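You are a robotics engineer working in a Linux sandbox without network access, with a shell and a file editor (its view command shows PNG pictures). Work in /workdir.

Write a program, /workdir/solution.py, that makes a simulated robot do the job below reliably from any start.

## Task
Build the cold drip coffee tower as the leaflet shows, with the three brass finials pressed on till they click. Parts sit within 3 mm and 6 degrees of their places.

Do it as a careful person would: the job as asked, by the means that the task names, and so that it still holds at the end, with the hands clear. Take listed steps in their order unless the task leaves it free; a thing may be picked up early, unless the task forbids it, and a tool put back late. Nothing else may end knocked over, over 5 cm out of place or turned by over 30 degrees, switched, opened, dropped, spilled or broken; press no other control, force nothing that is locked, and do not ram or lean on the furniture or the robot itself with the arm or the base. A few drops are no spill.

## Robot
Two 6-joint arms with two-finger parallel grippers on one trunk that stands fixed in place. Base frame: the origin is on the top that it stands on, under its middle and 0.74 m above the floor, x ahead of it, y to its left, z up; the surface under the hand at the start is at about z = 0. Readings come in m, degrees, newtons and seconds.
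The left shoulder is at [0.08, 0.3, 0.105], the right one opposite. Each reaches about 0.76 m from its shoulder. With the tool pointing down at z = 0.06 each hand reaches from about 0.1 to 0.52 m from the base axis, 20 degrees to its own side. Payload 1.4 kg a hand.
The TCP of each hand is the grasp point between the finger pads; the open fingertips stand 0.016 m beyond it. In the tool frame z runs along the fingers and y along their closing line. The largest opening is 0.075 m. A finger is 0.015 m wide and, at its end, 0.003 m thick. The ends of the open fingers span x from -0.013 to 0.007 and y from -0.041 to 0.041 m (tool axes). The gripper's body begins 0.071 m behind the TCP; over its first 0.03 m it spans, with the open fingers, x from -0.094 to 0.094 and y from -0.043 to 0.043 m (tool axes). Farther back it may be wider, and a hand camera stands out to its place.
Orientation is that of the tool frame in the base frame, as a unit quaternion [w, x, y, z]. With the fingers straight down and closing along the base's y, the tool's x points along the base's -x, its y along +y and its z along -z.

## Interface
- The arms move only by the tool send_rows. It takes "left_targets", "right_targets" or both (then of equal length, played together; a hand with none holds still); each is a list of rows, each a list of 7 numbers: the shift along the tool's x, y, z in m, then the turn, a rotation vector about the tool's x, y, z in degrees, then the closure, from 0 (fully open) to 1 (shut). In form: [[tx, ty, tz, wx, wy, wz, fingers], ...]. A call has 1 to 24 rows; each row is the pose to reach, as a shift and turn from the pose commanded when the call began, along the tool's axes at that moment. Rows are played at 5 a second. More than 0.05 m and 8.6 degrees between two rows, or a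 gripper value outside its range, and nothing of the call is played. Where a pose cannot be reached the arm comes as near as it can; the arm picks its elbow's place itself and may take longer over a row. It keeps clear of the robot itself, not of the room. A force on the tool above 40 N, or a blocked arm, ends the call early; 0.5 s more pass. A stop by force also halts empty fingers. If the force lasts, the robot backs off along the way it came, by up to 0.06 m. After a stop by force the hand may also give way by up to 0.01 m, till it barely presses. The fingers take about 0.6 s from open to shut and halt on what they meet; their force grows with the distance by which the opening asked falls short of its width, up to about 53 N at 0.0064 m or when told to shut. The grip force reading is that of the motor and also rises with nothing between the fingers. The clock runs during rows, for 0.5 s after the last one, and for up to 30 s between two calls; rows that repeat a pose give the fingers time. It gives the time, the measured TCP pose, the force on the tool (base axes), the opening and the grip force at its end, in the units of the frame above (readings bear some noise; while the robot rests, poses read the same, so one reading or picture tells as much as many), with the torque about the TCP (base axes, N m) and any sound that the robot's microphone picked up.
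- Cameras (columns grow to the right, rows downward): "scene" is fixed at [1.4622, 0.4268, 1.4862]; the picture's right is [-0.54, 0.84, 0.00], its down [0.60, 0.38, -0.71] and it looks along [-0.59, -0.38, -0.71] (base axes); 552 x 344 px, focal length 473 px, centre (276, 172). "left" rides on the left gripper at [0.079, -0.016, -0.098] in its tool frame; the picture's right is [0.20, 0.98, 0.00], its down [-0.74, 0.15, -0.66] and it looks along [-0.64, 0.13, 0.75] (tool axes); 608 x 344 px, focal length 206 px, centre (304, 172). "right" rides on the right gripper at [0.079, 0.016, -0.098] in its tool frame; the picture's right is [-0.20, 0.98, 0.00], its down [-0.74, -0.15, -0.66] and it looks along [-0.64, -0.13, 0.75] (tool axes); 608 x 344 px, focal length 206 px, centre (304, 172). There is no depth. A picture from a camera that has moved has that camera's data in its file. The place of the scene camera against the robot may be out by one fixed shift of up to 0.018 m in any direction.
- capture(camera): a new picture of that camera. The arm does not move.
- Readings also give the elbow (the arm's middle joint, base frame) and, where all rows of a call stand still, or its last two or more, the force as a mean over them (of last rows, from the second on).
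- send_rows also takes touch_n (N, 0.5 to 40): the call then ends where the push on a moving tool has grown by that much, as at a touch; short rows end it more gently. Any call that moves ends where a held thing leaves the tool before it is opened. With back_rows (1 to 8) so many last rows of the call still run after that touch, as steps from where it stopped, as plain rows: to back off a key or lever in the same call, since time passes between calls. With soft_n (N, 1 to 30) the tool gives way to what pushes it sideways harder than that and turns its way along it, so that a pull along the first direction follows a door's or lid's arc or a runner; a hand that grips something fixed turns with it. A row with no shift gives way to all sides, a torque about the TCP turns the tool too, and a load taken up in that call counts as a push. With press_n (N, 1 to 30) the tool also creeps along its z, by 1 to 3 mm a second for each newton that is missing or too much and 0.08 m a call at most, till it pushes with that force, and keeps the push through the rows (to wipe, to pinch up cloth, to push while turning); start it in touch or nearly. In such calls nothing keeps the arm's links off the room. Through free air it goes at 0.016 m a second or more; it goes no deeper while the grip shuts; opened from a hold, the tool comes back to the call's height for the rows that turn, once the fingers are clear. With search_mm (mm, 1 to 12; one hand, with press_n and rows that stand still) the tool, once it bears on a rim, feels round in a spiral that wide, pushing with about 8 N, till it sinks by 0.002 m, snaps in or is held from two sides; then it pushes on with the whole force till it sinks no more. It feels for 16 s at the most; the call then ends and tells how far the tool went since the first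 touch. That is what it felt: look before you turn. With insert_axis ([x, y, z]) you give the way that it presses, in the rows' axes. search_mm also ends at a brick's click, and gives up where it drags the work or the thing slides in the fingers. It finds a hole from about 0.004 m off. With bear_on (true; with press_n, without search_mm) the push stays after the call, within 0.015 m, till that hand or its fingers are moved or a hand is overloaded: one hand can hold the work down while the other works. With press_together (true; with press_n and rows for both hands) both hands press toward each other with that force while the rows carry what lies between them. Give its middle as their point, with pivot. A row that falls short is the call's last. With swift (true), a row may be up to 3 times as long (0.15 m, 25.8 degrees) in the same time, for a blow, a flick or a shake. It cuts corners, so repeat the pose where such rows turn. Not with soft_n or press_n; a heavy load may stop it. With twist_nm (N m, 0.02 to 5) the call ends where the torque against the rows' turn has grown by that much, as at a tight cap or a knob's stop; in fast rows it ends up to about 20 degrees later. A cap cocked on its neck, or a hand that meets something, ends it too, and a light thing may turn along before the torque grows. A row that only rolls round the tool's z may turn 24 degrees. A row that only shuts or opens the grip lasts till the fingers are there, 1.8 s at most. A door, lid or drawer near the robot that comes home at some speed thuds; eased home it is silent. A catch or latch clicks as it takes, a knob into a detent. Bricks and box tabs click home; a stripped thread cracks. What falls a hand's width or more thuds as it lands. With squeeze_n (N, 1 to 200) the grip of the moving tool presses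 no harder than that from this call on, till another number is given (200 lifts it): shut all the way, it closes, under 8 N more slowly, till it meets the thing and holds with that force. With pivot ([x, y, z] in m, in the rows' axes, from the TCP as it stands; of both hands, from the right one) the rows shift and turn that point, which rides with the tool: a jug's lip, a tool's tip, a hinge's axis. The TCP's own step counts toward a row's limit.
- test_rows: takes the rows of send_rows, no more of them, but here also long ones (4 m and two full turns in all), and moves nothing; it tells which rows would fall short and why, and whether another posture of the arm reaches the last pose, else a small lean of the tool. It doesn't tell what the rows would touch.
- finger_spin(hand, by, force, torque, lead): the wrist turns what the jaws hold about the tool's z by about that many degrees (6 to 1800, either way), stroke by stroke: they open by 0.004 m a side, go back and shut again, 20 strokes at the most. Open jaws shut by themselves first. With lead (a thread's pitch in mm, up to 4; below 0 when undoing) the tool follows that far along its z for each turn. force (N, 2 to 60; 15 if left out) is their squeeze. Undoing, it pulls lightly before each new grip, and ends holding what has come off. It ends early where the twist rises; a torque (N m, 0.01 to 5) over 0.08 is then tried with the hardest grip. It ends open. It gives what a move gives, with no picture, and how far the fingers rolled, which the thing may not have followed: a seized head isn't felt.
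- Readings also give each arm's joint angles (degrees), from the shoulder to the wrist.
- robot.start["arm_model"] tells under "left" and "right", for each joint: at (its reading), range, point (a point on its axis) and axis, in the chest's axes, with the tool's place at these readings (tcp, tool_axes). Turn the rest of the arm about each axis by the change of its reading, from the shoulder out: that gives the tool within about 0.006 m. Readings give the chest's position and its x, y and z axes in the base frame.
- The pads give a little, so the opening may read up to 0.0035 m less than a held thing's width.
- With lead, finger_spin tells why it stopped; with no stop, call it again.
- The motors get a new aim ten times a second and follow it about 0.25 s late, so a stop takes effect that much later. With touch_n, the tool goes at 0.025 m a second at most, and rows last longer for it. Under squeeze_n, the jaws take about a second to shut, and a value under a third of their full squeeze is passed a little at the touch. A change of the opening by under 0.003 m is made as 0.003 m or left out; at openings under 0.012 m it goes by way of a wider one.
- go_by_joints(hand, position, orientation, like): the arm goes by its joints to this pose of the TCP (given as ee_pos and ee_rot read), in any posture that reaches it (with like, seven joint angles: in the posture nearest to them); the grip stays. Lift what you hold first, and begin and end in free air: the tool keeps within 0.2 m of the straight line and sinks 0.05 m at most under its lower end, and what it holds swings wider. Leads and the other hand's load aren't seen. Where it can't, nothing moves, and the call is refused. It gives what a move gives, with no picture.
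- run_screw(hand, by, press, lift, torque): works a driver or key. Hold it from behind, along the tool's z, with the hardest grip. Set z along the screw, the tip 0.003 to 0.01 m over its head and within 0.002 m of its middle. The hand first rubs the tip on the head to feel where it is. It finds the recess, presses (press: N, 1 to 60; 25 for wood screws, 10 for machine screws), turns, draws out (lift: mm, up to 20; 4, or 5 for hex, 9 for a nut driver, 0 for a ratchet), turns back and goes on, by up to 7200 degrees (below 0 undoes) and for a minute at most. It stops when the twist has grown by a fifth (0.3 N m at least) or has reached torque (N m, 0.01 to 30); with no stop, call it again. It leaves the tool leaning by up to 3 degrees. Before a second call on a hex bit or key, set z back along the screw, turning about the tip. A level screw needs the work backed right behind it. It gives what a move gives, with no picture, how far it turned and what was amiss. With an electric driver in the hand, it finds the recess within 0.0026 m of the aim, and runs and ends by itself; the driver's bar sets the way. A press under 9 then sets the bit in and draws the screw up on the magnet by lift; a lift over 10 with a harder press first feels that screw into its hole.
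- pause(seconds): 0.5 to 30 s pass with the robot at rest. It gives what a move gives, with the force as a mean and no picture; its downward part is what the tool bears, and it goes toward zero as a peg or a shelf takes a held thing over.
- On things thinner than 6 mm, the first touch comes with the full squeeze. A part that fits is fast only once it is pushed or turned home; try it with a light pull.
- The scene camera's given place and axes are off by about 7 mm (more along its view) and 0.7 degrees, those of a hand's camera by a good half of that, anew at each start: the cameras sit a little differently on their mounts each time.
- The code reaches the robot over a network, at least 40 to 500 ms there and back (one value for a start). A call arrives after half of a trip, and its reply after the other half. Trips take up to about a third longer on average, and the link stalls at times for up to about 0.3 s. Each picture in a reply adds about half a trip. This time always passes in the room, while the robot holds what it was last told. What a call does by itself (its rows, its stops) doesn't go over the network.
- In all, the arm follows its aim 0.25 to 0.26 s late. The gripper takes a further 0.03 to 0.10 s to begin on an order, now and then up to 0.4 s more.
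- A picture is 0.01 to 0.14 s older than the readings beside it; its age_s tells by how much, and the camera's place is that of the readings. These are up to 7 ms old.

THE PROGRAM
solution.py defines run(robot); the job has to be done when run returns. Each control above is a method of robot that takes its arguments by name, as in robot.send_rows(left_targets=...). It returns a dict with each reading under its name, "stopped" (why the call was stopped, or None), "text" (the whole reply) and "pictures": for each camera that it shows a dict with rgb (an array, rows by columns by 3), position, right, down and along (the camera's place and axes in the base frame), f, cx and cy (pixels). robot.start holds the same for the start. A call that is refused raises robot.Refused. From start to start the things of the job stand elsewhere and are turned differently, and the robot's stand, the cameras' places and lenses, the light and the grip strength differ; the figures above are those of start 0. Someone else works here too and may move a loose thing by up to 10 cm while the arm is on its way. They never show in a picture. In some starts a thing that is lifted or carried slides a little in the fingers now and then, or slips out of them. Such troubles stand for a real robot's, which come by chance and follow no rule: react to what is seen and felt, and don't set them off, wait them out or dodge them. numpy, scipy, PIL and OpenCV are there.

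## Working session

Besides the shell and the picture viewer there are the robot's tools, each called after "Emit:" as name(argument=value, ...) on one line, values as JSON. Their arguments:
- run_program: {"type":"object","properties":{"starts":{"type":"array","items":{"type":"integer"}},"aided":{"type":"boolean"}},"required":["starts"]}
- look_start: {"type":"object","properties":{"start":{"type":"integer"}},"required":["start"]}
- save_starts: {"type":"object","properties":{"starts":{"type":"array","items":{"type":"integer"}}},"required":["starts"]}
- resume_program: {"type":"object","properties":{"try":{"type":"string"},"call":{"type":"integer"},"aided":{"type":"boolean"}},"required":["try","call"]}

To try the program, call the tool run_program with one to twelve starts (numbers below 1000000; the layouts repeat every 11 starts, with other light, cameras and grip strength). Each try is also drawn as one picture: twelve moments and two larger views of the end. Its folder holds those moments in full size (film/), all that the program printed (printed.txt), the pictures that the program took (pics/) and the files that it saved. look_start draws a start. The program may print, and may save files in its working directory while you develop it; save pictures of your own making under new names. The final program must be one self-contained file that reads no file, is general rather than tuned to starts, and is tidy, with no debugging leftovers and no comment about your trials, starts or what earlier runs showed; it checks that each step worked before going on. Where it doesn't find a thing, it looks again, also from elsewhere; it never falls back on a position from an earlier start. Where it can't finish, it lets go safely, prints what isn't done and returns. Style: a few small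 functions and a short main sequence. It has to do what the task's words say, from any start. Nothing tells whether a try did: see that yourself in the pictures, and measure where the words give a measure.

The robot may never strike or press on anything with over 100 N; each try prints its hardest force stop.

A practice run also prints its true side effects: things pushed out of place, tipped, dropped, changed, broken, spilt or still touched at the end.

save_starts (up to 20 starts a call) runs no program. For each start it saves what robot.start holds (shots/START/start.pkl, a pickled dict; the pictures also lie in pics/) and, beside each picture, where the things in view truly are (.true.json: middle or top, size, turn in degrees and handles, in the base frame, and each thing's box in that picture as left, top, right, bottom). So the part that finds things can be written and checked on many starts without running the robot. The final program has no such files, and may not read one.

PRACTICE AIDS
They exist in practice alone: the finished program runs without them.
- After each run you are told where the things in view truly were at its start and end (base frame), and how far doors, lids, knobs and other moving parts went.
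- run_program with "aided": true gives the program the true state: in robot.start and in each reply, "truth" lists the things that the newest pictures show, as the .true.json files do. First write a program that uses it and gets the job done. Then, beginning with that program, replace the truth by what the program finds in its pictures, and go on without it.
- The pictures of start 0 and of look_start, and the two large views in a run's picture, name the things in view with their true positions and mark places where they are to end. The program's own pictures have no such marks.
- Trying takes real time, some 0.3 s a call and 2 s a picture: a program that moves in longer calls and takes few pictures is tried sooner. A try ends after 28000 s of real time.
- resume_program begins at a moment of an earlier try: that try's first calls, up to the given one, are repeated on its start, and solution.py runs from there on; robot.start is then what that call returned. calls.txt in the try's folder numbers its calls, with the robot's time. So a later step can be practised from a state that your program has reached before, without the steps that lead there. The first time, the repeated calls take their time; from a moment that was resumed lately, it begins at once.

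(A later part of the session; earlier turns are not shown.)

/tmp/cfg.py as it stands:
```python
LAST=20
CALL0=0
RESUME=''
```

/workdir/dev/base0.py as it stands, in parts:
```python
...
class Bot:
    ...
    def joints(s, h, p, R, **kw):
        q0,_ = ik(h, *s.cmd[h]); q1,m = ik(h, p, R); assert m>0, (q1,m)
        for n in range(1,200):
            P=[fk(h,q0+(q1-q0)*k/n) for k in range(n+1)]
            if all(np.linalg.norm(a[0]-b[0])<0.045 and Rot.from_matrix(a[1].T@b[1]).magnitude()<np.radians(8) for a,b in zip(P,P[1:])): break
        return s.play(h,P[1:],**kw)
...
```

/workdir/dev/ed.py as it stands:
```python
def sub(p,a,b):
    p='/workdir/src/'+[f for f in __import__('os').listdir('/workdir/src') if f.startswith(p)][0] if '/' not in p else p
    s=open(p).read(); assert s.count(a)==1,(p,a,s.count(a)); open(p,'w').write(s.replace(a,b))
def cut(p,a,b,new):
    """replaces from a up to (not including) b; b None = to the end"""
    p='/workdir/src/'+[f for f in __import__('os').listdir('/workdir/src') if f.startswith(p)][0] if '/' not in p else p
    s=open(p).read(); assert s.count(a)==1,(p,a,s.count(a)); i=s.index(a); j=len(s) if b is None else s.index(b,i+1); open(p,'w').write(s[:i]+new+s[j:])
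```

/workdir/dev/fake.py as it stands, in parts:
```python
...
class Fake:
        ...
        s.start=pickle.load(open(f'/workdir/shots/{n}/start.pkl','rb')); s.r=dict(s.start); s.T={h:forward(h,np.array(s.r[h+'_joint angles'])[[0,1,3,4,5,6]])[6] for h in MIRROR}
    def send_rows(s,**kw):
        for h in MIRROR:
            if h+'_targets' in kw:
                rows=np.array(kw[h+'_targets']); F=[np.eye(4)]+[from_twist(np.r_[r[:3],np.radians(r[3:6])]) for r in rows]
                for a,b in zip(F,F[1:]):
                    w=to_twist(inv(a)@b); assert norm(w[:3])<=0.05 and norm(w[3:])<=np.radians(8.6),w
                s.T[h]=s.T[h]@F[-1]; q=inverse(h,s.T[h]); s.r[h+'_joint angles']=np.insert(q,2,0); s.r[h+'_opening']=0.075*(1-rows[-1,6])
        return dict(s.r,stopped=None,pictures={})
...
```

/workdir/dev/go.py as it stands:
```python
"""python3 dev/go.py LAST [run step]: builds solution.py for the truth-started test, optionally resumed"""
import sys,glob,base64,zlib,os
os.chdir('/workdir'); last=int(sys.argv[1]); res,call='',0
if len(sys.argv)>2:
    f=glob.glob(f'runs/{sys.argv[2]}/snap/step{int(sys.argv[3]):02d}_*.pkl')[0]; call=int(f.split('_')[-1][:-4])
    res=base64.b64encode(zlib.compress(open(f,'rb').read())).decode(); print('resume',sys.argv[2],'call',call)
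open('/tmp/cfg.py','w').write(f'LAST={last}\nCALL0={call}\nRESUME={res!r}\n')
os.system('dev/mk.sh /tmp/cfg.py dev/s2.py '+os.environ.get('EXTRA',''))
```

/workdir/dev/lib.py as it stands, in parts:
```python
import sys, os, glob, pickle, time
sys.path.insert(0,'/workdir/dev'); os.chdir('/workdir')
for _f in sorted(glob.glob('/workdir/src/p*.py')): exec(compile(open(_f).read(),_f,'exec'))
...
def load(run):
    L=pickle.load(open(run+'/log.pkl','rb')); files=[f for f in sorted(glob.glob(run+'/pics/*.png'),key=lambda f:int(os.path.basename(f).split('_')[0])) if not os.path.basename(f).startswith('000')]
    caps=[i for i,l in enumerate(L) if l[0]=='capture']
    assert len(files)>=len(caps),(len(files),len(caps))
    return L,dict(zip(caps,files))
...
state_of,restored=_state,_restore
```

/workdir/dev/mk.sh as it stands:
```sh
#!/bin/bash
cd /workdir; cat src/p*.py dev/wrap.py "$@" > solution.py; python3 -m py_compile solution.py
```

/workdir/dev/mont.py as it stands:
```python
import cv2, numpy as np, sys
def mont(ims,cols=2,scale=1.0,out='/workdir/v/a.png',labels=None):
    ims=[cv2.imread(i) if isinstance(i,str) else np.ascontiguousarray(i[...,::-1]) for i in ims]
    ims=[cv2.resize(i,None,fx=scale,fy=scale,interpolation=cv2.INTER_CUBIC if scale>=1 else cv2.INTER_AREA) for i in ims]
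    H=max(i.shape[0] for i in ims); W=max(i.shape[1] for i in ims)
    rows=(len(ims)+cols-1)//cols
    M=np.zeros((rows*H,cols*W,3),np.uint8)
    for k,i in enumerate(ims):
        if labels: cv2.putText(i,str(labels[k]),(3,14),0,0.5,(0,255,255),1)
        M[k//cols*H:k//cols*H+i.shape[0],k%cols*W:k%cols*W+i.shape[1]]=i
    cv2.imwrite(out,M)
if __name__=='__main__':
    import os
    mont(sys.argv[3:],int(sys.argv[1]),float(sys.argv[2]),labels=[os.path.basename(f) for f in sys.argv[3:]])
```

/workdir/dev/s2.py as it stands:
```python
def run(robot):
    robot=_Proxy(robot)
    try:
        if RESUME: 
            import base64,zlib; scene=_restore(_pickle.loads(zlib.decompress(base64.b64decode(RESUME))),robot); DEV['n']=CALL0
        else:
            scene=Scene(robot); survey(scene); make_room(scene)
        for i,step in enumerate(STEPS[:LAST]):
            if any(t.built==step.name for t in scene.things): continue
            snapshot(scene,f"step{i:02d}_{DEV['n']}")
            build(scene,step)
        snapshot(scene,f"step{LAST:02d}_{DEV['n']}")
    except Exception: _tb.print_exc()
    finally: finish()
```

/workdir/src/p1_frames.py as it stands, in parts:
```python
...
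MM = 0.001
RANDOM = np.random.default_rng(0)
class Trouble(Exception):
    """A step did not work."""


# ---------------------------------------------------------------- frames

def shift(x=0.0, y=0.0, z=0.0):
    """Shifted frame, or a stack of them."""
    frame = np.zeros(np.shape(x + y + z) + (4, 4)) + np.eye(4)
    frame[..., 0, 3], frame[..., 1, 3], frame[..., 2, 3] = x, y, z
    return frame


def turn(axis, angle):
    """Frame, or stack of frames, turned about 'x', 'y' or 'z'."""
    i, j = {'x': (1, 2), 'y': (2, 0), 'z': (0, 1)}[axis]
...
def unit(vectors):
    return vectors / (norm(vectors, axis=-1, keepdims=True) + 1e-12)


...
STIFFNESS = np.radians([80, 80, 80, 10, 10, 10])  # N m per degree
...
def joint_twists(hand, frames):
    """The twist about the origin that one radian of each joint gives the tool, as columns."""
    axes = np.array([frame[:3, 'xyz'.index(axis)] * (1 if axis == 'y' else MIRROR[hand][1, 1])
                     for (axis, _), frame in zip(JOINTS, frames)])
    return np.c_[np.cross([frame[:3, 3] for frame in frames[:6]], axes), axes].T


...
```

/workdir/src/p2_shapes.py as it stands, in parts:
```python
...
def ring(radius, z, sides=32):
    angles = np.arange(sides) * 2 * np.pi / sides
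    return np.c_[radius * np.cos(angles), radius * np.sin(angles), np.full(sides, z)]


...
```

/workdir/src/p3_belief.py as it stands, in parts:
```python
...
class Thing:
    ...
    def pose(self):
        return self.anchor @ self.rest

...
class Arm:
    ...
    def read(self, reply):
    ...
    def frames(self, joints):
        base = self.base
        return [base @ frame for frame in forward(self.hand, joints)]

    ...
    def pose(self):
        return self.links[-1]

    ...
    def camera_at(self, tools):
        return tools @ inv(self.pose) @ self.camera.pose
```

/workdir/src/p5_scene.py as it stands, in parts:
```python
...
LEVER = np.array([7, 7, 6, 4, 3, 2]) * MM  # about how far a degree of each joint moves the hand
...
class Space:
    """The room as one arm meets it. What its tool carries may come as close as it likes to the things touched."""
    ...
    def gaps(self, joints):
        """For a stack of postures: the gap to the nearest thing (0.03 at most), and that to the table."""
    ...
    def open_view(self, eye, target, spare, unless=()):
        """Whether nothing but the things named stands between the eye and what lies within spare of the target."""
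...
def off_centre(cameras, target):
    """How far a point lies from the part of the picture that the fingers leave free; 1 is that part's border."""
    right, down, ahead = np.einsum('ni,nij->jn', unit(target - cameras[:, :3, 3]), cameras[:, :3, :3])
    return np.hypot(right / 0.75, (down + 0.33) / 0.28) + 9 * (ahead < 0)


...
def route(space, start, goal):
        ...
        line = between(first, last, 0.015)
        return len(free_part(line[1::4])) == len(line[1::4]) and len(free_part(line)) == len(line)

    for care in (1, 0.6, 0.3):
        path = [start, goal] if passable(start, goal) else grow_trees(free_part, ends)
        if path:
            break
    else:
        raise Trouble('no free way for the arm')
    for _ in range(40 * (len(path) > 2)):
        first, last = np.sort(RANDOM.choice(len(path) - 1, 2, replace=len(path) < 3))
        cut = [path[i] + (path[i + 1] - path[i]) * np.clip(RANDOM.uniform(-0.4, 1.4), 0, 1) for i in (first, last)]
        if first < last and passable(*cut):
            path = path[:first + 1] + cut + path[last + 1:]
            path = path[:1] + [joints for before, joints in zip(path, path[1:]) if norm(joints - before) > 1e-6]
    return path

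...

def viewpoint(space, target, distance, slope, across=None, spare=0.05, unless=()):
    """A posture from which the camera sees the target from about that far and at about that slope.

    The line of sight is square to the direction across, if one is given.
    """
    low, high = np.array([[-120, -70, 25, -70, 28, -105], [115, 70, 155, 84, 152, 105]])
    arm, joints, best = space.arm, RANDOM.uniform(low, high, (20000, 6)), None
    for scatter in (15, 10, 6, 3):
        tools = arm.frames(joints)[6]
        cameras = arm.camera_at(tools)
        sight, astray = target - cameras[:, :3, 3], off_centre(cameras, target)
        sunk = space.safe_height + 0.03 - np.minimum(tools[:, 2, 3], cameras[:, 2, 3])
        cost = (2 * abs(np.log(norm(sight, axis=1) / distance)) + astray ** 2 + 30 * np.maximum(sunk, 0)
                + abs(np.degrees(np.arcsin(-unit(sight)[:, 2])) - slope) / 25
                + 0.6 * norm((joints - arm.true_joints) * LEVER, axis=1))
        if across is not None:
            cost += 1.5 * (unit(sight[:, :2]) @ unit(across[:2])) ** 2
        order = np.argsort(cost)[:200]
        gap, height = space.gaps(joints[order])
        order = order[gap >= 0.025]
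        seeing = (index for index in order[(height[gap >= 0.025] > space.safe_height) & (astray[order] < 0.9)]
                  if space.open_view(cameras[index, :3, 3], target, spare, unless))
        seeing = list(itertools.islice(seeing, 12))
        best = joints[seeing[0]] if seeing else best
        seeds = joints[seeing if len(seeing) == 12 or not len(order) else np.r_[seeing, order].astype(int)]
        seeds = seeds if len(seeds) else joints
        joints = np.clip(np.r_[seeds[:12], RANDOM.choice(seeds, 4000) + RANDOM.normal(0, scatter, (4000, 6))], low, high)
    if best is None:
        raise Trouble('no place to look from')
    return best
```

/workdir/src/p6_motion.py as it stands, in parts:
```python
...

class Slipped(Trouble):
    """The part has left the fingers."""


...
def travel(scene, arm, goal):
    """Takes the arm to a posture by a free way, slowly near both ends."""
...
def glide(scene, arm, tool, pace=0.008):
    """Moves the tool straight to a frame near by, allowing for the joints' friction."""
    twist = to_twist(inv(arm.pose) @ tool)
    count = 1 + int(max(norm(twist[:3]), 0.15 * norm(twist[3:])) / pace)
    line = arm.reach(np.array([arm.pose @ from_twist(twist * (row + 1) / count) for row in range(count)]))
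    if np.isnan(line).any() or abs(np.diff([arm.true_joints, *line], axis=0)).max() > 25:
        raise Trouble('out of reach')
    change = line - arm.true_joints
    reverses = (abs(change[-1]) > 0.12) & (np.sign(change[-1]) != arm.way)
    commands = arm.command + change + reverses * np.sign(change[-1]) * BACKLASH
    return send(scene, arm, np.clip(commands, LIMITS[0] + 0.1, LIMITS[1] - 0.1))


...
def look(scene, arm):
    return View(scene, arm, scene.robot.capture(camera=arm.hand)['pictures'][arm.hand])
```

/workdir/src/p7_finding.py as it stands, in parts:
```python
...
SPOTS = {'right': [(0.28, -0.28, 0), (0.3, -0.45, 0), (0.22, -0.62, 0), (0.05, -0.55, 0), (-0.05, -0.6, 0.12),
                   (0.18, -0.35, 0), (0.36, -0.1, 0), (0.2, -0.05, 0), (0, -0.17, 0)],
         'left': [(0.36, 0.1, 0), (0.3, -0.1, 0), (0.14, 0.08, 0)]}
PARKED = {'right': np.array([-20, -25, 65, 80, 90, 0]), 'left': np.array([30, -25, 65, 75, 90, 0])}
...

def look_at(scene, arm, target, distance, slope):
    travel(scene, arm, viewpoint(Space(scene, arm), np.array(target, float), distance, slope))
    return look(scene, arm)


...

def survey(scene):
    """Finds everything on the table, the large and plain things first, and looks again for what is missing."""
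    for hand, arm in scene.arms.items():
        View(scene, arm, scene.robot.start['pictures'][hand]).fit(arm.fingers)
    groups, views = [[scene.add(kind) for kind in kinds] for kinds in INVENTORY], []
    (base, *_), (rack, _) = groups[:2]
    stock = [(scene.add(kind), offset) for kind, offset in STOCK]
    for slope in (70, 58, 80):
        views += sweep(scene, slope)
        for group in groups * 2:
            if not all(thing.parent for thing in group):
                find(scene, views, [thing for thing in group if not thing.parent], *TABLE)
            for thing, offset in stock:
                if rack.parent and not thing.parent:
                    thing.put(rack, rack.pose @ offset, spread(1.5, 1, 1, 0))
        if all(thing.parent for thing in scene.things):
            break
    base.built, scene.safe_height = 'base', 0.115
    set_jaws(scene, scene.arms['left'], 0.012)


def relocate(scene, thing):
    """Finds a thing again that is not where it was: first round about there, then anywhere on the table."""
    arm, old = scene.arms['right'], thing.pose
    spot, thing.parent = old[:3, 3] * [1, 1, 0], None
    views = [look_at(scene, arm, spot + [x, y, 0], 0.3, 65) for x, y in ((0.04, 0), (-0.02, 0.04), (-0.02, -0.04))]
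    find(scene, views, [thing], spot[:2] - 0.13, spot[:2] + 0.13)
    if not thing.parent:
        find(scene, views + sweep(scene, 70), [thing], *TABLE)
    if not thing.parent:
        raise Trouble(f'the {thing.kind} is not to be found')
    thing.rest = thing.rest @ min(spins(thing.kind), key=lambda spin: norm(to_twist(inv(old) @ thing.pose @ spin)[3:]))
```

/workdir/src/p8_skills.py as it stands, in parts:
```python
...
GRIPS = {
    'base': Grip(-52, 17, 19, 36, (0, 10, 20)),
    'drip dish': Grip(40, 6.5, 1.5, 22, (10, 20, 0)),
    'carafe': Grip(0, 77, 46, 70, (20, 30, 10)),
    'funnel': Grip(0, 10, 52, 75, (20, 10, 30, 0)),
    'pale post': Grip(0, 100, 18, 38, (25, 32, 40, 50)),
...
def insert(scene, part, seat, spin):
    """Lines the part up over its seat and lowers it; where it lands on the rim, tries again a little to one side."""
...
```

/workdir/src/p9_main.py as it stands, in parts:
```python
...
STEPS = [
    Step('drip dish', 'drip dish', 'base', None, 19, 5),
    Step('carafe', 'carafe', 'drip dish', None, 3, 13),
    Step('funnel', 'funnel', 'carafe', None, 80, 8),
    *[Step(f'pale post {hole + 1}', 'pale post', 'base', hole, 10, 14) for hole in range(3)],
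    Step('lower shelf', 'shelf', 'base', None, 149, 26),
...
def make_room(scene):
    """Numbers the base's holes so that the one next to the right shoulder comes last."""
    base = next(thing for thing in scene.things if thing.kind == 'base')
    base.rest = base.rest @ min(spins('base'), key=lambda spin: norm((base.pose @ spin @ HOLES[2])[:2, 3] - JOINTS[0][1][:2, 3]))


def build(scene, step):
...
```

Emit:
run_program(starts=[6,10], aided=true)

```text
start 6: the program ran to its end; ended at 30 s after 16 calls; force stops 0; side effects: none; picture: runs/018_start6/film.png
truly, at the start (base frame, m): tower base middle [0.305, -0.274, 0.012], turned 92.0 degrees; drip dish middle [0.394, -0.122, 0.008], turned 94.0 degrees; small carafe middle [0.291, -0.117, 0.044], turned 73.0 degrees; white funnel middle [0.199, -0.107, 0.012], turned 81.0 degrees; pale post middle [0.268, -0.6, 0.091], turned 92.0 degrees; dark post middle [0.27, -0.65, 0.091], turned 92.0 degrees; pale post middle [0.218, -0.602, 0.091], turned 92.0 degrees; dark post middle [0.22, -0.652, 0.091], turned 92.0 degrees; pale post middle [0.168, -0.604, 0.091], turned 92.0 degrees; dark post middle [0.17, -0.654, 0.091], turned 92.0 degrees; tower shelf middle [0.396, -0.493, 0.006], turned 93.0 degrees; tower shelf middle [0.184, -0.465, 0.006], turned 90.0 degrees; coffee cylinder middle [0.416, -0.024, 0.048], turned 101.0 degrees; steel filter middle [0.333, 0.008, 0.031], turned 97.0 degrees; red spreader middle [0.155, 0.013, 0.01], turned 110.0 degrees; water globe middle [0.395, 0.108, 0.049], turned 114.0 degrees
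truly, at the end (base frame, m): tower base middle [0.305, -0.274, 0.012], turned 92.0 degrees; drip dish middle [0.394, -0.122, 0.008], turned 94.0 degrees; small carafe middle [0.291, -0.117, 0.044], turned 73.0 degrees; white funnel middle [0.199, -0.107, 0.012], turned 81.0 degrees; pale post middle [0.268, -0.6, 0.091], turned 92.0 degrees; dark post middle [0.27, -0.65, 0.091], turned 92.0 degrees; pale post middle [0.218, -0.602, 0.091], turned 92.0 degrees; dark post middle [0.22, -0.652, 0.091], turned 92.0 degrees; pale post middle [0.168, -0.604, 0.091], turned 92.0 degrees; dark post middle [0.17, -0.654, 0.091], turned 92.0 degrees; tower shelf middle [0.396, -0.493, 0.006], turned 93.0 degrees; tower shelf middle [0.184, -0.465, 0.006], turned 90.0 degrees; coffee cylinder middle [0.416, -0.024, 0.048], turned 101.0 degrees; steel filter middle [0.333, 0.008, 0.031], turned 97.0 degrees; red spreader middle [0.155, 0.013, 0.01], turned 110.0 degrees; water globe middle [0.395, 0.108, 0.049], turned 114.0 degrees
Traceback (most recent call last):
  File "solution.py", line 1426, in run
    scene=Scene(robot); survey(scene); make_room(scene)
                        ~~~~~~^^^^^^^
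  File "solution.py", line 1067, in survey
    views += sweep(scene, slope)
             ~~~~~^^^^^^^^^^^^^^
  File "solution.py", line 1054, in sweep
    views += [look_at(scene, scene.arms[hand], spot, 0.4, slope - 200 * spot[2]) for spot in spots]
              ~~~~~~~^^^^^^^^^^^^^^^^^^^^^^^^^^^^^^^^^^^^^^^^^^^^^^^^^^^^^^^^^^^
  File "solution.py", line 1046, in look_at
    travel(scene, arm, viewpoint(Space(scene, arm), np.array(target, float), distance, slope))
                       ~~~~~~~~~^^^^^^^^^^^^^^^^^^^^^^^^^^^^^^^^^^^^^^^^^^^^^^^^^^^^^^^^^^^^^
  File "solution.py", line 848, in viewpoint
    raise Trouble('no place to look from')
<run_path>.Trouble: no place to look from

start 10: the program ran to its end; ended at 35 s after 16 calls; force stops 0; side effects: none; picture: runs/018_start10/film.png
truly, at the start (base frame, m): tower base middle [0.307, -0.285, 0.012], turned 95.0 degrees; drip dish middle [0.412, -0.109, 0.008], turned 98.0 degrees; small carafe middle [0.292, -0.085, 0.044], turned 90.0 degrees; white funnel middle [0.135, -0.096, 0.012], turned 68.0 degrees; pale post middle [0.28, -0.614, 0.091], turned 104.0 degrees; dark post middle [0.291, -0.663, 0.091], turned 104.0 degrees; pale post middle [0.231, -0.626, 0.091], turned 104.0 degrees; dark post middle [0.243, -0.674, 0.091], turned 104.0 degrees; pale post middle [0.182, -0.638, 0.091], turned 104.0 degrees; dark post middle [0.194, -0.686, 0.091], turned 104.0 degrees; tower shelf middle [0.404, -0.485, 0.006], turned 91.0 degrees; tower shelf middle [0.13, -0.473, 0.006], turned 89.0 degrees; coffee cylinder middle [0.388, -0.008, 0.048], turned 86.0 degrees; steel filter middle [0.295, 0.02, 0.031], turned 100.0 degrees; red spreader middle [0.173, 0.016, 0.01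], turned 86.0 degrees; water globe middle [0.351, 0.139, 0.049], turned 90.0 degrees
truly, at the end (base frame, m): tower base middle [0.307, -0.285, 0.012], turned 95.0 degrees; drip dish middle [0.412, -0.109, 0.008], turned 98.0 degrees; small carafe middle [0.292, -0.085, 0.044], turned 90.0 degrees; white funnel middle [0.135, -0.096, 0.012], turned 68.0 degrees; pale post middle [0.28, -0.614, 0.091], turned 104.0 degrees; dark post middle [0.291, -0.663, 0.091], turned 104.0 degrees; pale post middle [0.231, -0.626, 0.091], turned 104.0 degrees; dark post middle [0.243, -0.674, 0.091], turned 104.0 degrees; pale post middle [0.182, -0.638, 0.091], turned 104.0 degrees; dark post middle [0.194, -0.686, 0.091], turned 104.0 degrees; tower shelf middle [0.404, -0.485, 0.006], turned 91.0 degrees; tower shelf middle [0.13, -0.473, 0.006], turned 89.0 degrees; coffee cylinder middle [0.388, -0.008, 0.048], turned 86.0 degrees; steel filter middle [0.295, 0.02, 0.031], turned 100.0 degrees; red spreader middle [0.173, 0.016, 0.01], turned 86.0 degrees; water globe middle [0.351, 0.139, 0.049], turned 90.0 degrees
Traceback (most recent call last):
  File "solution.py", line 1426, in run
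    scene=Scene(robot); survey(scene); make_room(scene)
                        ~~~~~~^^^^^^^
  File "solution.py", line 1067, in survey
    views += sweep(scene, slope)
             ~~~~~^^^^^^^^^^^^^^
  File "solution.py", line 1054, in sweep
    views += [look_at(scene, scene.arms[hand], spot, 0.4, slope - 200 * spot[2]) for spot in spots]
              ~~~~~~~^^^^^^^^^^^^^^^^^^^^^^^^^^^^^^^^^^^^^^^^^^^^^^^^^^^^^^^^^^^
  File "solution.py", line 1046, in look_at
    travel(scene, arm, viewpoint(Space(scene, arm), np.array(target, float), distance, slope))
                       ~~~~~~~~~^^^^^^^^^^^^^^^^^^^^^^^^^^^^^^^^^^^^^^^^^^^^^^^^^^^^^^^^^^^^^
  File "solution.py", line 848, in viewpoint
    raise Trouble('no place to look from')
<run_path>.Trouble: no place to look from
```

```bash
cd /workdir; export OMP_NUM_THREADS=1; cat dev/fake.py; cat > /tmp/e.py <<'EOF'
import sys; sys.path.insert(0,'/workdir/dev')
from ed import *
cut('p5','def viewpoint',None,'''def viewpoint(space, target, distance, slope, across=None, spare=0.05, unless=()):
    """A posture from which the camera sees the target from about that far and at about that slope.

    The line of sight is square to the direction across, if one is given.
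    """
    arm, found = space.arm, []
    low, high = np.array([[-120, -70, 25, -70, 28, -105], [150 if arm.hand == 'right' else 105, 70, 155, 84, 152, 105]])

    def seeing(joints):
        tools = arm.frames(joints)[6]
        cameras = arm.camera_at(tools)
        sight, astray = target - cameras[:, :3, 3], off_centre(cameras, target)
        cost = (2 * abs(np.log(norm(sight, axis=1) / distance)) + astray ** 2
                + abs(np.degrees(np.arcsin(-unit(sight)[:, 2])) - slope) / 25
                + 0.6 * norm((joints - arm.true_joints) * LEVER, axis=1))
        if across is not None:
            cost += 1.5 * (unit(sight[:, :2]) @ unit(across[:2])) ** 2
        order = np.argsort(cost)
        order = order[((astray < 0.9) & (np.minimum(tools[:, 2, 3], cameras[:, 2, 3] - 0.02) > space.safe_height))[order]]
        for first in range(0, min(len(order), 900), 60):
            gap, height = space.gaps(joints[order[first:first + 60]])
            for index in order[first:first + 60][(gap >= 0.025) & (height > space.safe_height)]:
                if space.open_view(cameras[index, :3, 3], target, spare, unless):
                    yield joints[index]

    for scatter in (None, 14, 9, 5):
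        trials = RANDOM.choice(found, 4000) + RANDOM.normal(0, scatter, (4000, 6)) if found else RANDOM.uniform(low, high, (30000, 6))
        found = list(itertools.islice(seeing(np.clip([*found, *trials], low, high)), 12))
    if not found:
        raise Trouble('no place to look from')
    return found[0]


''')
cut('p7','def look_at','def survey','''def look_at(scene, arm, spots, distance, slope):
    """A picture of each spot that the arm can get a view of; spots above the table are seen more from the side."""
    views = []
    for spot in np.array(spots, float):
        try:
            travel(scene, arm, viewpoint(Space(scene, arm), spot, distance, slope - 200 * spot[2]))
            views.append(look(scene, arm))
        except Unreachable:
            continue
    return views


def sweep(scene, slope):
    """Pictures of the whole table from above."""
    views = []
    for hand, spots in SPOTS.items():
        views += look_at(scene, scene.arms[hand], spots, 0.4, slope)
        travel(scene, scene.arms[hand], PARKED[hand])
    return views


''')
sub('p7',"[look_at(scene, arm, spot + [x, y, 0], 0.3, 65) for x, y in ((0.04, 0), (-0.02, 0.04), (-0.02, -0.04))]","look_at(scene, arm, spot + ring(0.05, 0, 3), 0.3, 65)")
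sub('p5',"raise Trouble('no place to look from')","raise Unreachable('no place to look from')")
sub('p5',"raise Trouble('no free way for the arm')","raise Unreachable('no free way for the arm')")
sub('p6',"raise Trouble('out of reach')","raise Unreachable('out of reach')")
cut('p6','class Slipped','def send','')
sub('p1','''    """A step did not work."""
''','''    """A step did not work."""


class Unreachable(Trouble):
    """The arm cannot get there, and has not moved."""


class Missing(Trouble):
    """A thing is not where it was believed to be."""


class Slipped(Trouble):
    """The part has left the fingers."""
''')
EOF
python3 /tmp/e.py
cat > dev/dry.py <<'EOF'
"""dry run of the planning with a perfect robot: python3 dev/dry.py layouts..."""
from lib import *
import io, contextlib
class Fake:
    def __init__(s,sc): s.sc=sc
def send(scene,arm,commands,**o):
    arm.command=np.array(commands[-1]); assert np.isfinite(arm.command).all()
    w=GRIPS[CUR[0]].width*MM if arm.hand=='right' else 0
    arm.read({arm.hand+'_joint angles':np.insert(arm.command,2,0),arm.hand+'_opening':max(w,(1-arm.closure)*0.075)})
    return {'text':'click','right_ft_force':0,'stopped':None}
def observe(scene,arm,things): return np.ones(len(things))
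def press_home(scene,part):
    arm=scene.arms['right']; t=np.r_[[0,0,-1],np.cross(part.pose[:3,3],[0,0,-1])]@joint_twists('right',arm.links)/STIFFNESS
    LOG.append(f'Fmax {(88-arm.joints[3])/t[3]:.0f}'); return True
CUR=['base']; LOG=[]
def say(*a):
    if a[0]=='choose': LOG.append('t%d %.2f/%.2f'%tuple(a[2]))
_watch=watch
def watch(scene,part,seat,spin,across):
    _watch(scene,part,seat,spin,across); s=seat.mouth-scene.arms['left'].camera.pose[:3,3]; r=seat.mouth-scene.arms['right'].camera.pose[:3,3]
    LOG.append(f'w{norm(s):.2f} s{np.degrees(np.arcsin(-unit(s)[2])):.0f} a{np.degrees(np.arccos(abs(unit(s[:2])@unit(r[:2])))):.0f} o{off_centre(scene.arms["right"].camera.pose[None],seat.mouth)[0]:.1f}')
def test(s):
    sc=restored(pickle.load(open(f'/tmp/found{s}.pkl','rb'))); sc.safe_height=0.115; out=[]
    for t in sc.things:
        if t.kind=='base': t.built='base'
    for a in sc.arms.values(): a.command=a.joints; a.closure=0.84*(a.hand=='left'); a.way=np.zeros(6)
    t0=time.time(); CUR[0]='base'
    try:
        make_room(sc)
        for step in STEPS:
            CUR[0]=step.kind; LOG.clear(); t1=time.time(); build(sc,step); out.append(f'{step.name:16s} {time.time()-t1:3.0f}s '+' '.join(LOG))
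    except Trouble as e: out.append(f'{step.name}: FAIL {e} {LOG} '+_tb.format_exc().split('\n')[-9])
    return f'== {s} {time.time()-t0:.0f}s\n'+'\n'.join(out if len(sys.argv)<4 else out[-1:])
if __name__=='__main__':
    import multiprocessing as mp
    with mp.Pool(2) as p:
        for r in p.imap(test,[int(a) for a in sys.argv[1:]]): print(r,flush=True)
EOF
timeout 550 python3 dev/dry.py 6 10
```

```text
"""kinematic dry run of solution.py without vision"""
import sys,pickle,numpy as np,os,time
os.chdir('/tmp'); t=time.time(); exec(open('/workdir/solution.py').read()); print('load',time.time()-t)
class Fake:
    Refused=Exception
    def __init__(s,n):
        s.start=pickle.load(open(f'/workdir/shots/{n}/start.pkl','rb')); s.r=dict(s.start); s.T={h:forward(h,np.array(s.r[h+'_joint angles'])[[0,1,3,4,5,6]])[6] for h in MIRROR}
    def send_rows(s,**kw):
        for h in MIRROR:
            if h+'_targets' in kw:
                rows=np.array(kw[h+'_targets']); F=[np.eye(4)]+[from_twist(np.r_[r[:3],np.radians(r[3:6])]) for r in rows]
                for a,b in zip(F,F[1:]):
                    w=to_twist(inv(a)@b); assert norm(w[:3])<=0.05 and norm(w[3:])<=np.radians(8.6),w
                s.T[h]=s.T[h]@F[-1]; q=inverse(h,s.T[h]); s.r[h+'_joint angles']=np.insert(q,2,0); s.r[h+'_opening']=0.075*(1-rows[-1,6])
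        return dict(s.r,stopped=None,pictures={})
    def capture(s,camera): return {'pictures':s.start['pictures']}
if __name__=='__main__': DEV['snap']=False; run(Fake(int(sys.argv[1])))multiprocessing.pool.RemoteTraceback: 
"""
Traceback (most recent call last):
  File "/workdir/dev/dry.py", line 31, in test
    CUR[0]=step.kind; LOG.clear(); t1=time.time(); build(sc,step); out.append(f'{step.name:16s} {time.time()-t1:3.0f}s '+' '.join(LOG))
                                                   ~~~~~^^^^^^^^^
  File "/workdir/src/p9_main.py", line 49, in build
    travel(scene, scene.arms['left'], PARKED['left'])
    ~~~~~~^^^^^^^^^^^^^^^^^^^^^^^^^^^^^^^^^^^^^^^^^^^
  File "/workdir/src/p6_motion.py", line 35, in travel
    send(scene, arm, [arm.reading_for(fine[row]) + lag * (1 - row / len(fine)) for row in [*rows, len(fine) - 1]])
    ~~~~^^^^^^^^^^^^^^^^^^^^^^^^^^^^^^^^^^^^^^^^^^^^^^^^^^^^^^^^^^^^^^^^^^^^^^^^^^^^^^^^^^^^^^^^^^^^^^^^^^^^^^^^^^
  File "/workdir/src/p6_motion.py", line 13, in send
    reply = scene.robot.send_rows(**{arm.hand + '_targets': rows}, **options)
            ^^^^^^^^^^^^^^^^^^^^^
AttributeError: 'NoneType' object has no attribute 'send_rows'
"""

The above exception was the direct cause of the following exception:

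Traceback (most recent call last):
  File "/workdir/dev/dry.py", line 37, in <module>
    for r in p.imap(test,[int(a) for a in sys.argv[1:]]): print(r,flush=True)
             ~~~~~~^^^^^^^^^^^^^^^^^^^^^^^^^^^^^^^^^^^^^
AttributeError: 'NoneType' object has no attribute 'send_rows'
```

```bash
cd /workdir; export OMP_NUM_THREADS=1; sed -i "s#^from lib import \*#exec(open('/workdir/dev/lib.py').read())#" dev/dry.py; timeout 550 python3 dev/dry.py 6 10
```

```text
== 6 17s
drip dish          1s t10 1.15/1.19 w0.27 s28 a89 o0.5
carafe             1s t20 1.19/1.19 w0.31 s28 a79 o0.5
funnel             1s t20 1.19/1.19 w0.29 s27 a72 o0.3
pale post 1        1s t25 0.80/1.07 w0.29 s29 a82 o0.8
pale post 2        1s t25 0.80/1.11 w0.30 s27 a84 o0.8
pale post 3        1s t25 0.98/1.15 w0.32 s28 a87 o0.8
lower shelf        1s t25 1.13/1.14 w0.29 s28 a88 o0.7
coffee cylinder    1s t35 1.19/1.19 w0.26 s28 a83 o0.7
filter             1s t40 1.19/1.19 w0.22 s28 a82 o0.6
spreader           1s t35 0.82/1.19 w0.29 s27 a76 o0.2
dark post 1        1s t35 0.86/0.83 w0.26 s28 a63 o0.7
dark post 2        1s t35 0.83/0.76 w0.27 s20 a85 o0.7
dark post 3        1s t50 1.03/1.09 w0.20 s27 a87 o1.0
upper shelf        1s t43 1.10/1.09 w0.28 s28 a88 o0.6
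finial 1           1s t55 1.02/1.01 w0.26 s25 a63 o0.3 Fmax 34
finial 2           1s t55 1.02/1.03 w0.28 s29 a62 o0.3 Fmax 35
finial 3           1s t48 0.76/1.01 w0.26 s24 a60 o0.3 Fmax 16
globe              1s t54 1.19/1.14 w0.20 s28 a75 o1.2
lid                1s t50 1.19/0.93 w0.28 s18 a77 o0.2
needle             1s t80 1.18/0.56 w0.26 s28 a65 o1.9
== 10 16s
drip dish          1s t10 1.19/1.19 w0.28 s28 a89 o0.4
carafe             1s t20 1.20/1.20 w0.30 s27 a75 o0.5
funnel             1s t0 0.58/1.16 w0.27 s28 a63 o0.5
pale post 1        1s t25 0.79/1.07 w0.30 s26 a88 o0.8
pale post 2        1s t25 0.78/1.11 w0.29 s28 a83 o0.8
pale post 3        1s t25 0.98/1.14 w0.29 s29 a81 o0.8
lower shelf        1s t25 1.20/1.13 w0.25 s27 a81 o0.4
coffee cylinder    1s t35 1.19/1.20 w0.28 s28 a90 o0.7
filter             1s t40 1.19/1.20 w0.22 s28 a86 o0.6
spreader           1s t35 1.13/1.20 w0.28 s25 a78 o0.2
dark post 1        1s t35 0.88/0.83 w0.27 s27 a58 o0.7
dark post 2        1s t42 1.03/0.84 w0.20 s28 a37 o0.9
dark post 3        1s t42 1.04/1.10 w0.21 s28 a83 o0.9
upper shelf        1s t43 1.08/1.08 w0.27 s28 a87 o0.6
finial 1           1s t55 1.04/1.00 w0.25 s18 a61 o0.2 Fmax 36
finial 2           1s t55 1.04/1.02 w0.28 s26 a64 o0.2 Fmax 36
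finial 3           1s t48 0.78/1.02 w0.26 s18 a62 o0.2 Fmax 18
globe              1s t54 1.19/1.20 w0.22 s28 a72 o1.2
lid                1s t50 1.16/0.92 w0.27 s23 a76 o0.1
needle             1s t80 1.20/0.56 w0.25 s28 a65 o1.9
```

```bash
cd /workdir; python3 dev/go.py 20
```

```text
(no output)
```

Emit:
run_program(starts=[6,10], aided=true)

```text
start 6: the program ran to its end; ended at 807 s after 484 calls; force stops 0; side effects: tower finial0 is still touched; picture: runs/019_start6/film.png
truly, at the start (base frame, m): tower base middle [0.305, -0.274, 0.012], turned 92.0 degrees; drip dish middle [0.394, -0.122, 0.008], turned 94.0 degrees; small carafe middle [0.291, -0.117, 0.044], turned 73.0 degrees; white funnel middle [0.199, -0.107, 0.012], turned 81.0 degrees; pale post middle [0.268, -0.6, 0.091], turned 92.0 degrees; dark post middle [0.27, -0.65, 0.091], turned 92.0 degrees; pale post middle [0.218, -0.602, 0.091], turned 92.0 degrees; dark post middle [0.22, -0.652, 0.091], turned 92.0 degrees; pale post middle [0.168, -0.604, 0.091], turned 92.0 degrees; dark post middle [0.17, -0.654, 0.091], turned 92.0 degrees; tower shelf middle [0.396, -0.493, 0.006], turned 93.0 degrees; tower shelf middle [0.184, -0.465, 0.006], turned 90.0 degrees; coffee cylinder middle [0.416, -0.024, 0.048], turned 101.0 degrees; steel filter middle [0.333, 0.008, 0.031], turned 97.0 degrees; red spreader middle [0.155, 0.013, 0.01], turned 110.0 degrees; water globe middle [0.395, 0.108, 0.049], turned 114.0 degrees
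truly, at the end (base frame, m): tower base middle [0.305, -0.274, 0.012], turned 92.0 degrees; drip dish middle [0.322, -0.273, 0.027], turned 68.0 degrees; small carafe middle [0.322, -0.272, 0.066], turned 31.0 degrees; white funnel middle [0.322, -0.271, 0.114], turned 36.0 degrees; pale post middle [0.362, -0.331, 0.093], turned 95.0 degrees; dark post middle [0.366, -0.331, 0.23], turned -101.0 degrees; pale post middle [0.256, -0.279, 0.093], turned 153.0 degrees; dark post middle [0.356, -0.215, 0.23], turned -99.0 degrees; dark post middle [0.26, -0.281, 0.23], turned -145.0 degrees; tower shelf middle [0.311, -0.277, 0.283], turned 94.0 degrees; tower shelf middle [0.336, -0.289, 0.156], turned -145.0 degrees; coffee cylinder middle [0.327, -0.276, 0.189], turned 62.0 degrees; steel filter middle [0.328, -0.276, 0.197], turned 58.0 degrees; red spreader middle [0.328, -0.275, 0.24], turned -50.0 degrees; water globe middle [0.395, 0.108, 0.049], turned 114.0 degrees; globe lid middle [0.264, 0.096, 0.009], turned 92.0 degrees
0.8  0.5  0.2]
[471 789s 570r] near [0.87 0.77 0.81  nan] [-0.4  0.2 16. ] 0.2 sd [0.5 0.2 0.1] lag [ 0.2  0.1 -0.2 -0.7  0.   0.1]
[474 792s 575r] down [0.9  0.64 0.7  0.  ] [ 0.1 -0.5  0.9] 0.7 sd [0.6 0.2 0.3] lag [-0.2 -0.1  0.3 -0.3 -0.2  0.1]
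[475 794s 578r] press 3 [0.0, -0.5, 4.3] [ 354.5 -323.4  286.7] [ -9.  -25.3  98.1  54.4  81.7 -10.5] [-0.2  0.6  0.8  2.8 -0.6 -0.1]
[476 796s 580r] press 6 [-0.2, 0.8, 3.5] [ 353.4 -324.7  285.8] [ -8.8 -24.7  99.   57.7  82.7 -10.4] [0.3 1.6 1.2 6.3 0.4 0. ]
[477 797s 583r] press 9 [-0.3, -0.8, 6.7] [ 353.2 -324.1  283.8] [ -9.1 -24.6 100.3  60.6  82.9 -10.4] [-0.4  1.5  2.5  8.9  0.1 -0.1]
[478 798s 585r] press 12 [-0.7, 1.0, 9.0] [ 352.  -325.   280.6] [ -8.7 -23.8 101.1  63.8  83.6 -10.3] [ 0.2  2.1  3.2 11.6  0.8  0. ]
[479 800s 588r] press 15 [-0.5, -0.4, 12.7] [ 351.9 -324.4  279.2] [ -8.9 -23.  102.1  67.1  83.8 -10.3] [-0.3  2.9  4.  14.9  0.6 -0.3]
[480 801s 590r] press 18 [1.4, -1.9, 16.6] [ 351.2 -324.6  276.2] [ -8.6 -22.4 103.1  70.   84.4  -9.9] [-0.   3.5  4.6 17.7  1.1  0.1]
[481 802s 592r] press 21 [-0.4, -1.0, 20.6] [ 351.  -324.3  274.8] [ -8.6 -21.9 104.3  72.9  84.7  -9.9] [-0.   4.   5.6 20.6  1.5  0.2]
[482 804s 595r] press 24 [1.7, 0.1, 22.8] [ 350.8 -325.3  274.2] [ -8.6 -21.3 105.3  75.7  84.8 -10. ] [ 0.2  4.6  6.5 23.4  1.6  0.1]
[483 805s 597r] press 27 [0.7, 0.6, 24.4] [ 350.  -325.   273.8] [ -8.8 -20.7 106.3  78.6  85.  -10. ] [ 0.1  5.4  7.3 26.3  2.  -0. ]
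[484 807s 601r] STOPPED stopped in row 3 (right hand): the arm was blocked (hand on something outside); the commanded pose is now the measured one
Traceback (most recent call last):
  File "solution.py", line 1442, in run
    build(scene,step)
    ~~~~~^^^^^^^^^^^^
  File "solution.py", line 1375, in build
    place(scene, part, seat)
    ~~~~~^^^^^^^^^^^^^^^^^^^
  File "solution.py", line 1312, in place
    say('clicked', press_home(scene, part))
                   ~~~~~~~~~~^^^^^^^^^^^^^
  File "solution.py", line 1289, in press_home
    reply = push(scene, arm, part.pose[:3, 3], [0, 0, -force])
  File "solution.py", line 929, in push
    return send(scene, arm, np.linspace(arm.command, command, 3 + int(abs(command - arm.command).max() / 2))[1:])
  File "solution.py", line 884, in send
    raise (Slipped if arm.load and arm.opening < 0.5 * arm.width else Trouble)(reply['stopped'])
<run_path>.Trouble: stopped in row 3 (right hand): the arm was blocked (hand on something outside); the commanded pose is now the measured one

start 10: the program ran to its end; ended at 983 s after 498 calls; force stops 0; side effects: none; picture: runs/019_start10/film.png
truly, at the start (base frame, m): tower base middle [0.307, -0.285, 0.012], turned 95.0 degrees; drip dish middle [0.412, -0.109, 0.008], turned 98.0 degrees; small carafe middle [0.292, -0.085, 0.044], turned 90.0 degrees; white funnel middle [0.135, -0.096, 0.012], turned 68.0 degrees; pale post middle [0.28, -0.614, 0.091], turned 104.0 degrees; dark post middle [0.291, -0.663, 0.091], turned 104.0 degrees; pale post middle [0.231, -0.626, 0.091], turned 104.0 degrees; dark post middle [0.243, -0.674, 0.091], turned 104.0 degrees; pale post middle [0.182, -0.638, 0.091], turned 104.0 degrees; dark post middle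 [0.194, -0.686, 0.091], turned 104.0 degrees; tower shelf middle [0.404, -0.485, 0.006], turned 91.0 degrees; tower shelf middle [0.13, -0.473, 0.006], turned 89.0 degrees; coffee cylinder middle [0.388, -0.008, 0.048], turned 86.0 degrees; steel filter middle [0.295, 0.02, 0.031], turned 100.0 degrees; red spreader middle [0.173, 0.016, 0.01], turned 86.0 degrees; water globe middle [0.351, 0.139, 0.049], turned 90.0 degrees
truly, at the end (base frame, m): tower base middle [0.307, -0.285, 0.012], turned 95.0 degrees; drip dish middle [0.324, -0.284, 0.027], turned 54.0 degrees; small carafe middle [0.322, -0.285, 0.066], turned 50.0 degrees; white funnel middle [0.321, -0.285, 0.114], turned 39.0 degrees; pale post middle [0.372, -0.339, 0.093], turned 140.0 degrees; dark post middle [0.301, -0.573, 0.009], turned 94.0 degrees; pale post middle [0.259, -0.293, 0.105], turned 154.0 degrees; dark post middle [0.295, -0.31, 0.179], turned -117.0 degrees; dark post middle [0.382, -0.221, 0.229], turned 130.0 degrees; tower shelf middle [0.324, -0.284, 0.161], turned 95.0 degrees; tower shelf middle [0.186, -0.203, 0.006], turned -53.0 degrees; coffee cylinder middle [0.345, -0.282, 0.192], turned 45.0 degrees; steel filter middle [0.347, -0.283, 0.2], turned 40.0 degrees; red spreader middle [0.352, -0.282, 0.242], turned -6.0 degrees; water globe middle [0.351, 0.139, 0.049], turned 90.0 degrees; globe lid middle [0.214, 0.128, 0.009], turned 87.0 degrees
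.75 0.76 0.7 ] [-0.2  0.4 15.3] 0.3 sd [0.4 0.2 0.2] lag [-0.2  0.1 -0.7 -0.1 -0.5 -0.1]
[472 933s 623r] down [0.86 0.78 0.72  nan] [ 0.1 -0.1  1.1] 0.5 sd [0.6 0.2 0.2] lag [ 0.1 -0.3  0.2 -0.7 -0.   0.2]
[473 936s 627r] press 3 [0.4, 0.2, 3.3] [ 352.5 -340.2  285.8] [-14.3 -24.4  98.7  52.9  74.1 -16.2] [ 0.3  0.7  0.5  3.1  0.6 -0.1]
[474 938s 629r] press 6 [-0.2, 0.1, 3.7] [ 351.1 -340.3  285. ] [-14.6 -23.9  99.9  55.8  74.3 -16.1] [0.2 1.1 1.9 5.4 1.1 0.4]
[475 939s 632r] press 9 [-0.8, 1.5, 6.9] [ 349.5 -340.7  283.4] [-14.8 -23.2 100.5  59.4  74.5 -16.5] [ 0.2  2.   2.2  8.8  1.3 -0. ]
[476 941s 635r] press 12 [0.1, -0.8, 11.7] [ 348.9 -340.3  280.4] [-15.  -22.8 101.7  62.5  74.9 -16.5] [-0.1  2.4  3.  11.8  1.6 -0. ]
[477 943s 638r] press 15 [-1.0, 0.2, 13.6] [ 348.2 -339.9  278.9] [-14.9 -22.3 102.9  65.5  75.4 -16.5] [-0.1  3.1  3.8 14.9  1.9 -0.2]
[478 944s 641r] press 18 [0.0, 0.5, 17.0] [ 348.5 -340.4  275. ] [-14.8 -21.9 104.1  68.3  76.  -16.3] [-0.   3.1  4.8 17.5  2.4  0.1]
[479 946s 643r] press 21 [0.9, 0.2, 21.3] [ 348.3 -340.6  274.4] [-14.8 -20.9 105.1  71.2  76.5 -16.4] [-0.   4.2  5.6 20.5  2.8 -0. ]
[480 947s 647r] press 24 [-0.1, 2.6, 20.4] [ 348.7 -340.6  273. ] [-14.8 -20.4 106.2  74.   77.  -16.4] [ 0.1  4.7  6.4 23.5  3.5 -0. ]
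[481 949s 649r] press 27 [-0.4, 1.4, 25.0] [ 348.9 -340.   272.8] [-14.9 -19.8 107.3  76.6  77.3 -16.5] [-0.   5.3  7.4 26.2  4.  -0.1]
[482 951s 652r] press 30 [0.2, 1.2, 28.8] [ 348.5 -340.2  271.7] [-14.9 -19.2 108.3  79.4  77.6 -16.5] [-0.1  5.9  8.3 28.9  4.  -0.2]
[483 953s 655r] press 33 [2.2, 0.2, 7.1] [ 355.1 -340.8  284.6] [-14.8 -18.7 109.2  82.3  78.2 -16.4] [-0.1  6.2 10.6 33.2  4.9  0.1]
[484 954s 658r] press 36 [-0.6, 0.7, 4.4] [ 353.  -339.8  284.1] [-14.7 -17.7 108.8  85.5  78.1 -16.4] [-0.2  6.3 11.7 34.3  4.7  0.5]
[490 972s 682r] clicked False
[492 972s 686r] pressed [ nan 0.42 0.04 0.  ] [-67.5 -36.9 268.2] 91.6 sd [4.6 9.5 2.9] lag [ 4.7  1.9 -7.6 49.5  0.6 -9.8]
[493 975s 688r] TEXT heard: thud, thud
[498 982s 693r] after [ nan  nan 0.04 0.06] [ 0. -0. -0.] 0.0 sd [1. 1. 2.] lag [  7.4   7.   -2.9  43.8   0.1 -14.2]
Traceback (most recent call last):
  File "solution.py", line 1442, in run
    build(scene,step)
    ~~~~~^^^^^^^^^^^^
  File "solution.py", line 1375, in build
    place(scene, part, seat)
    ~~~~~^^^^^^^^^^^^^^^^^^^
  File "solution.py", line 1317, in place
    raise Trouble(f'the {part.kind} is not in its place')
<run_path>.Trouble: the finial is not in its place
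```

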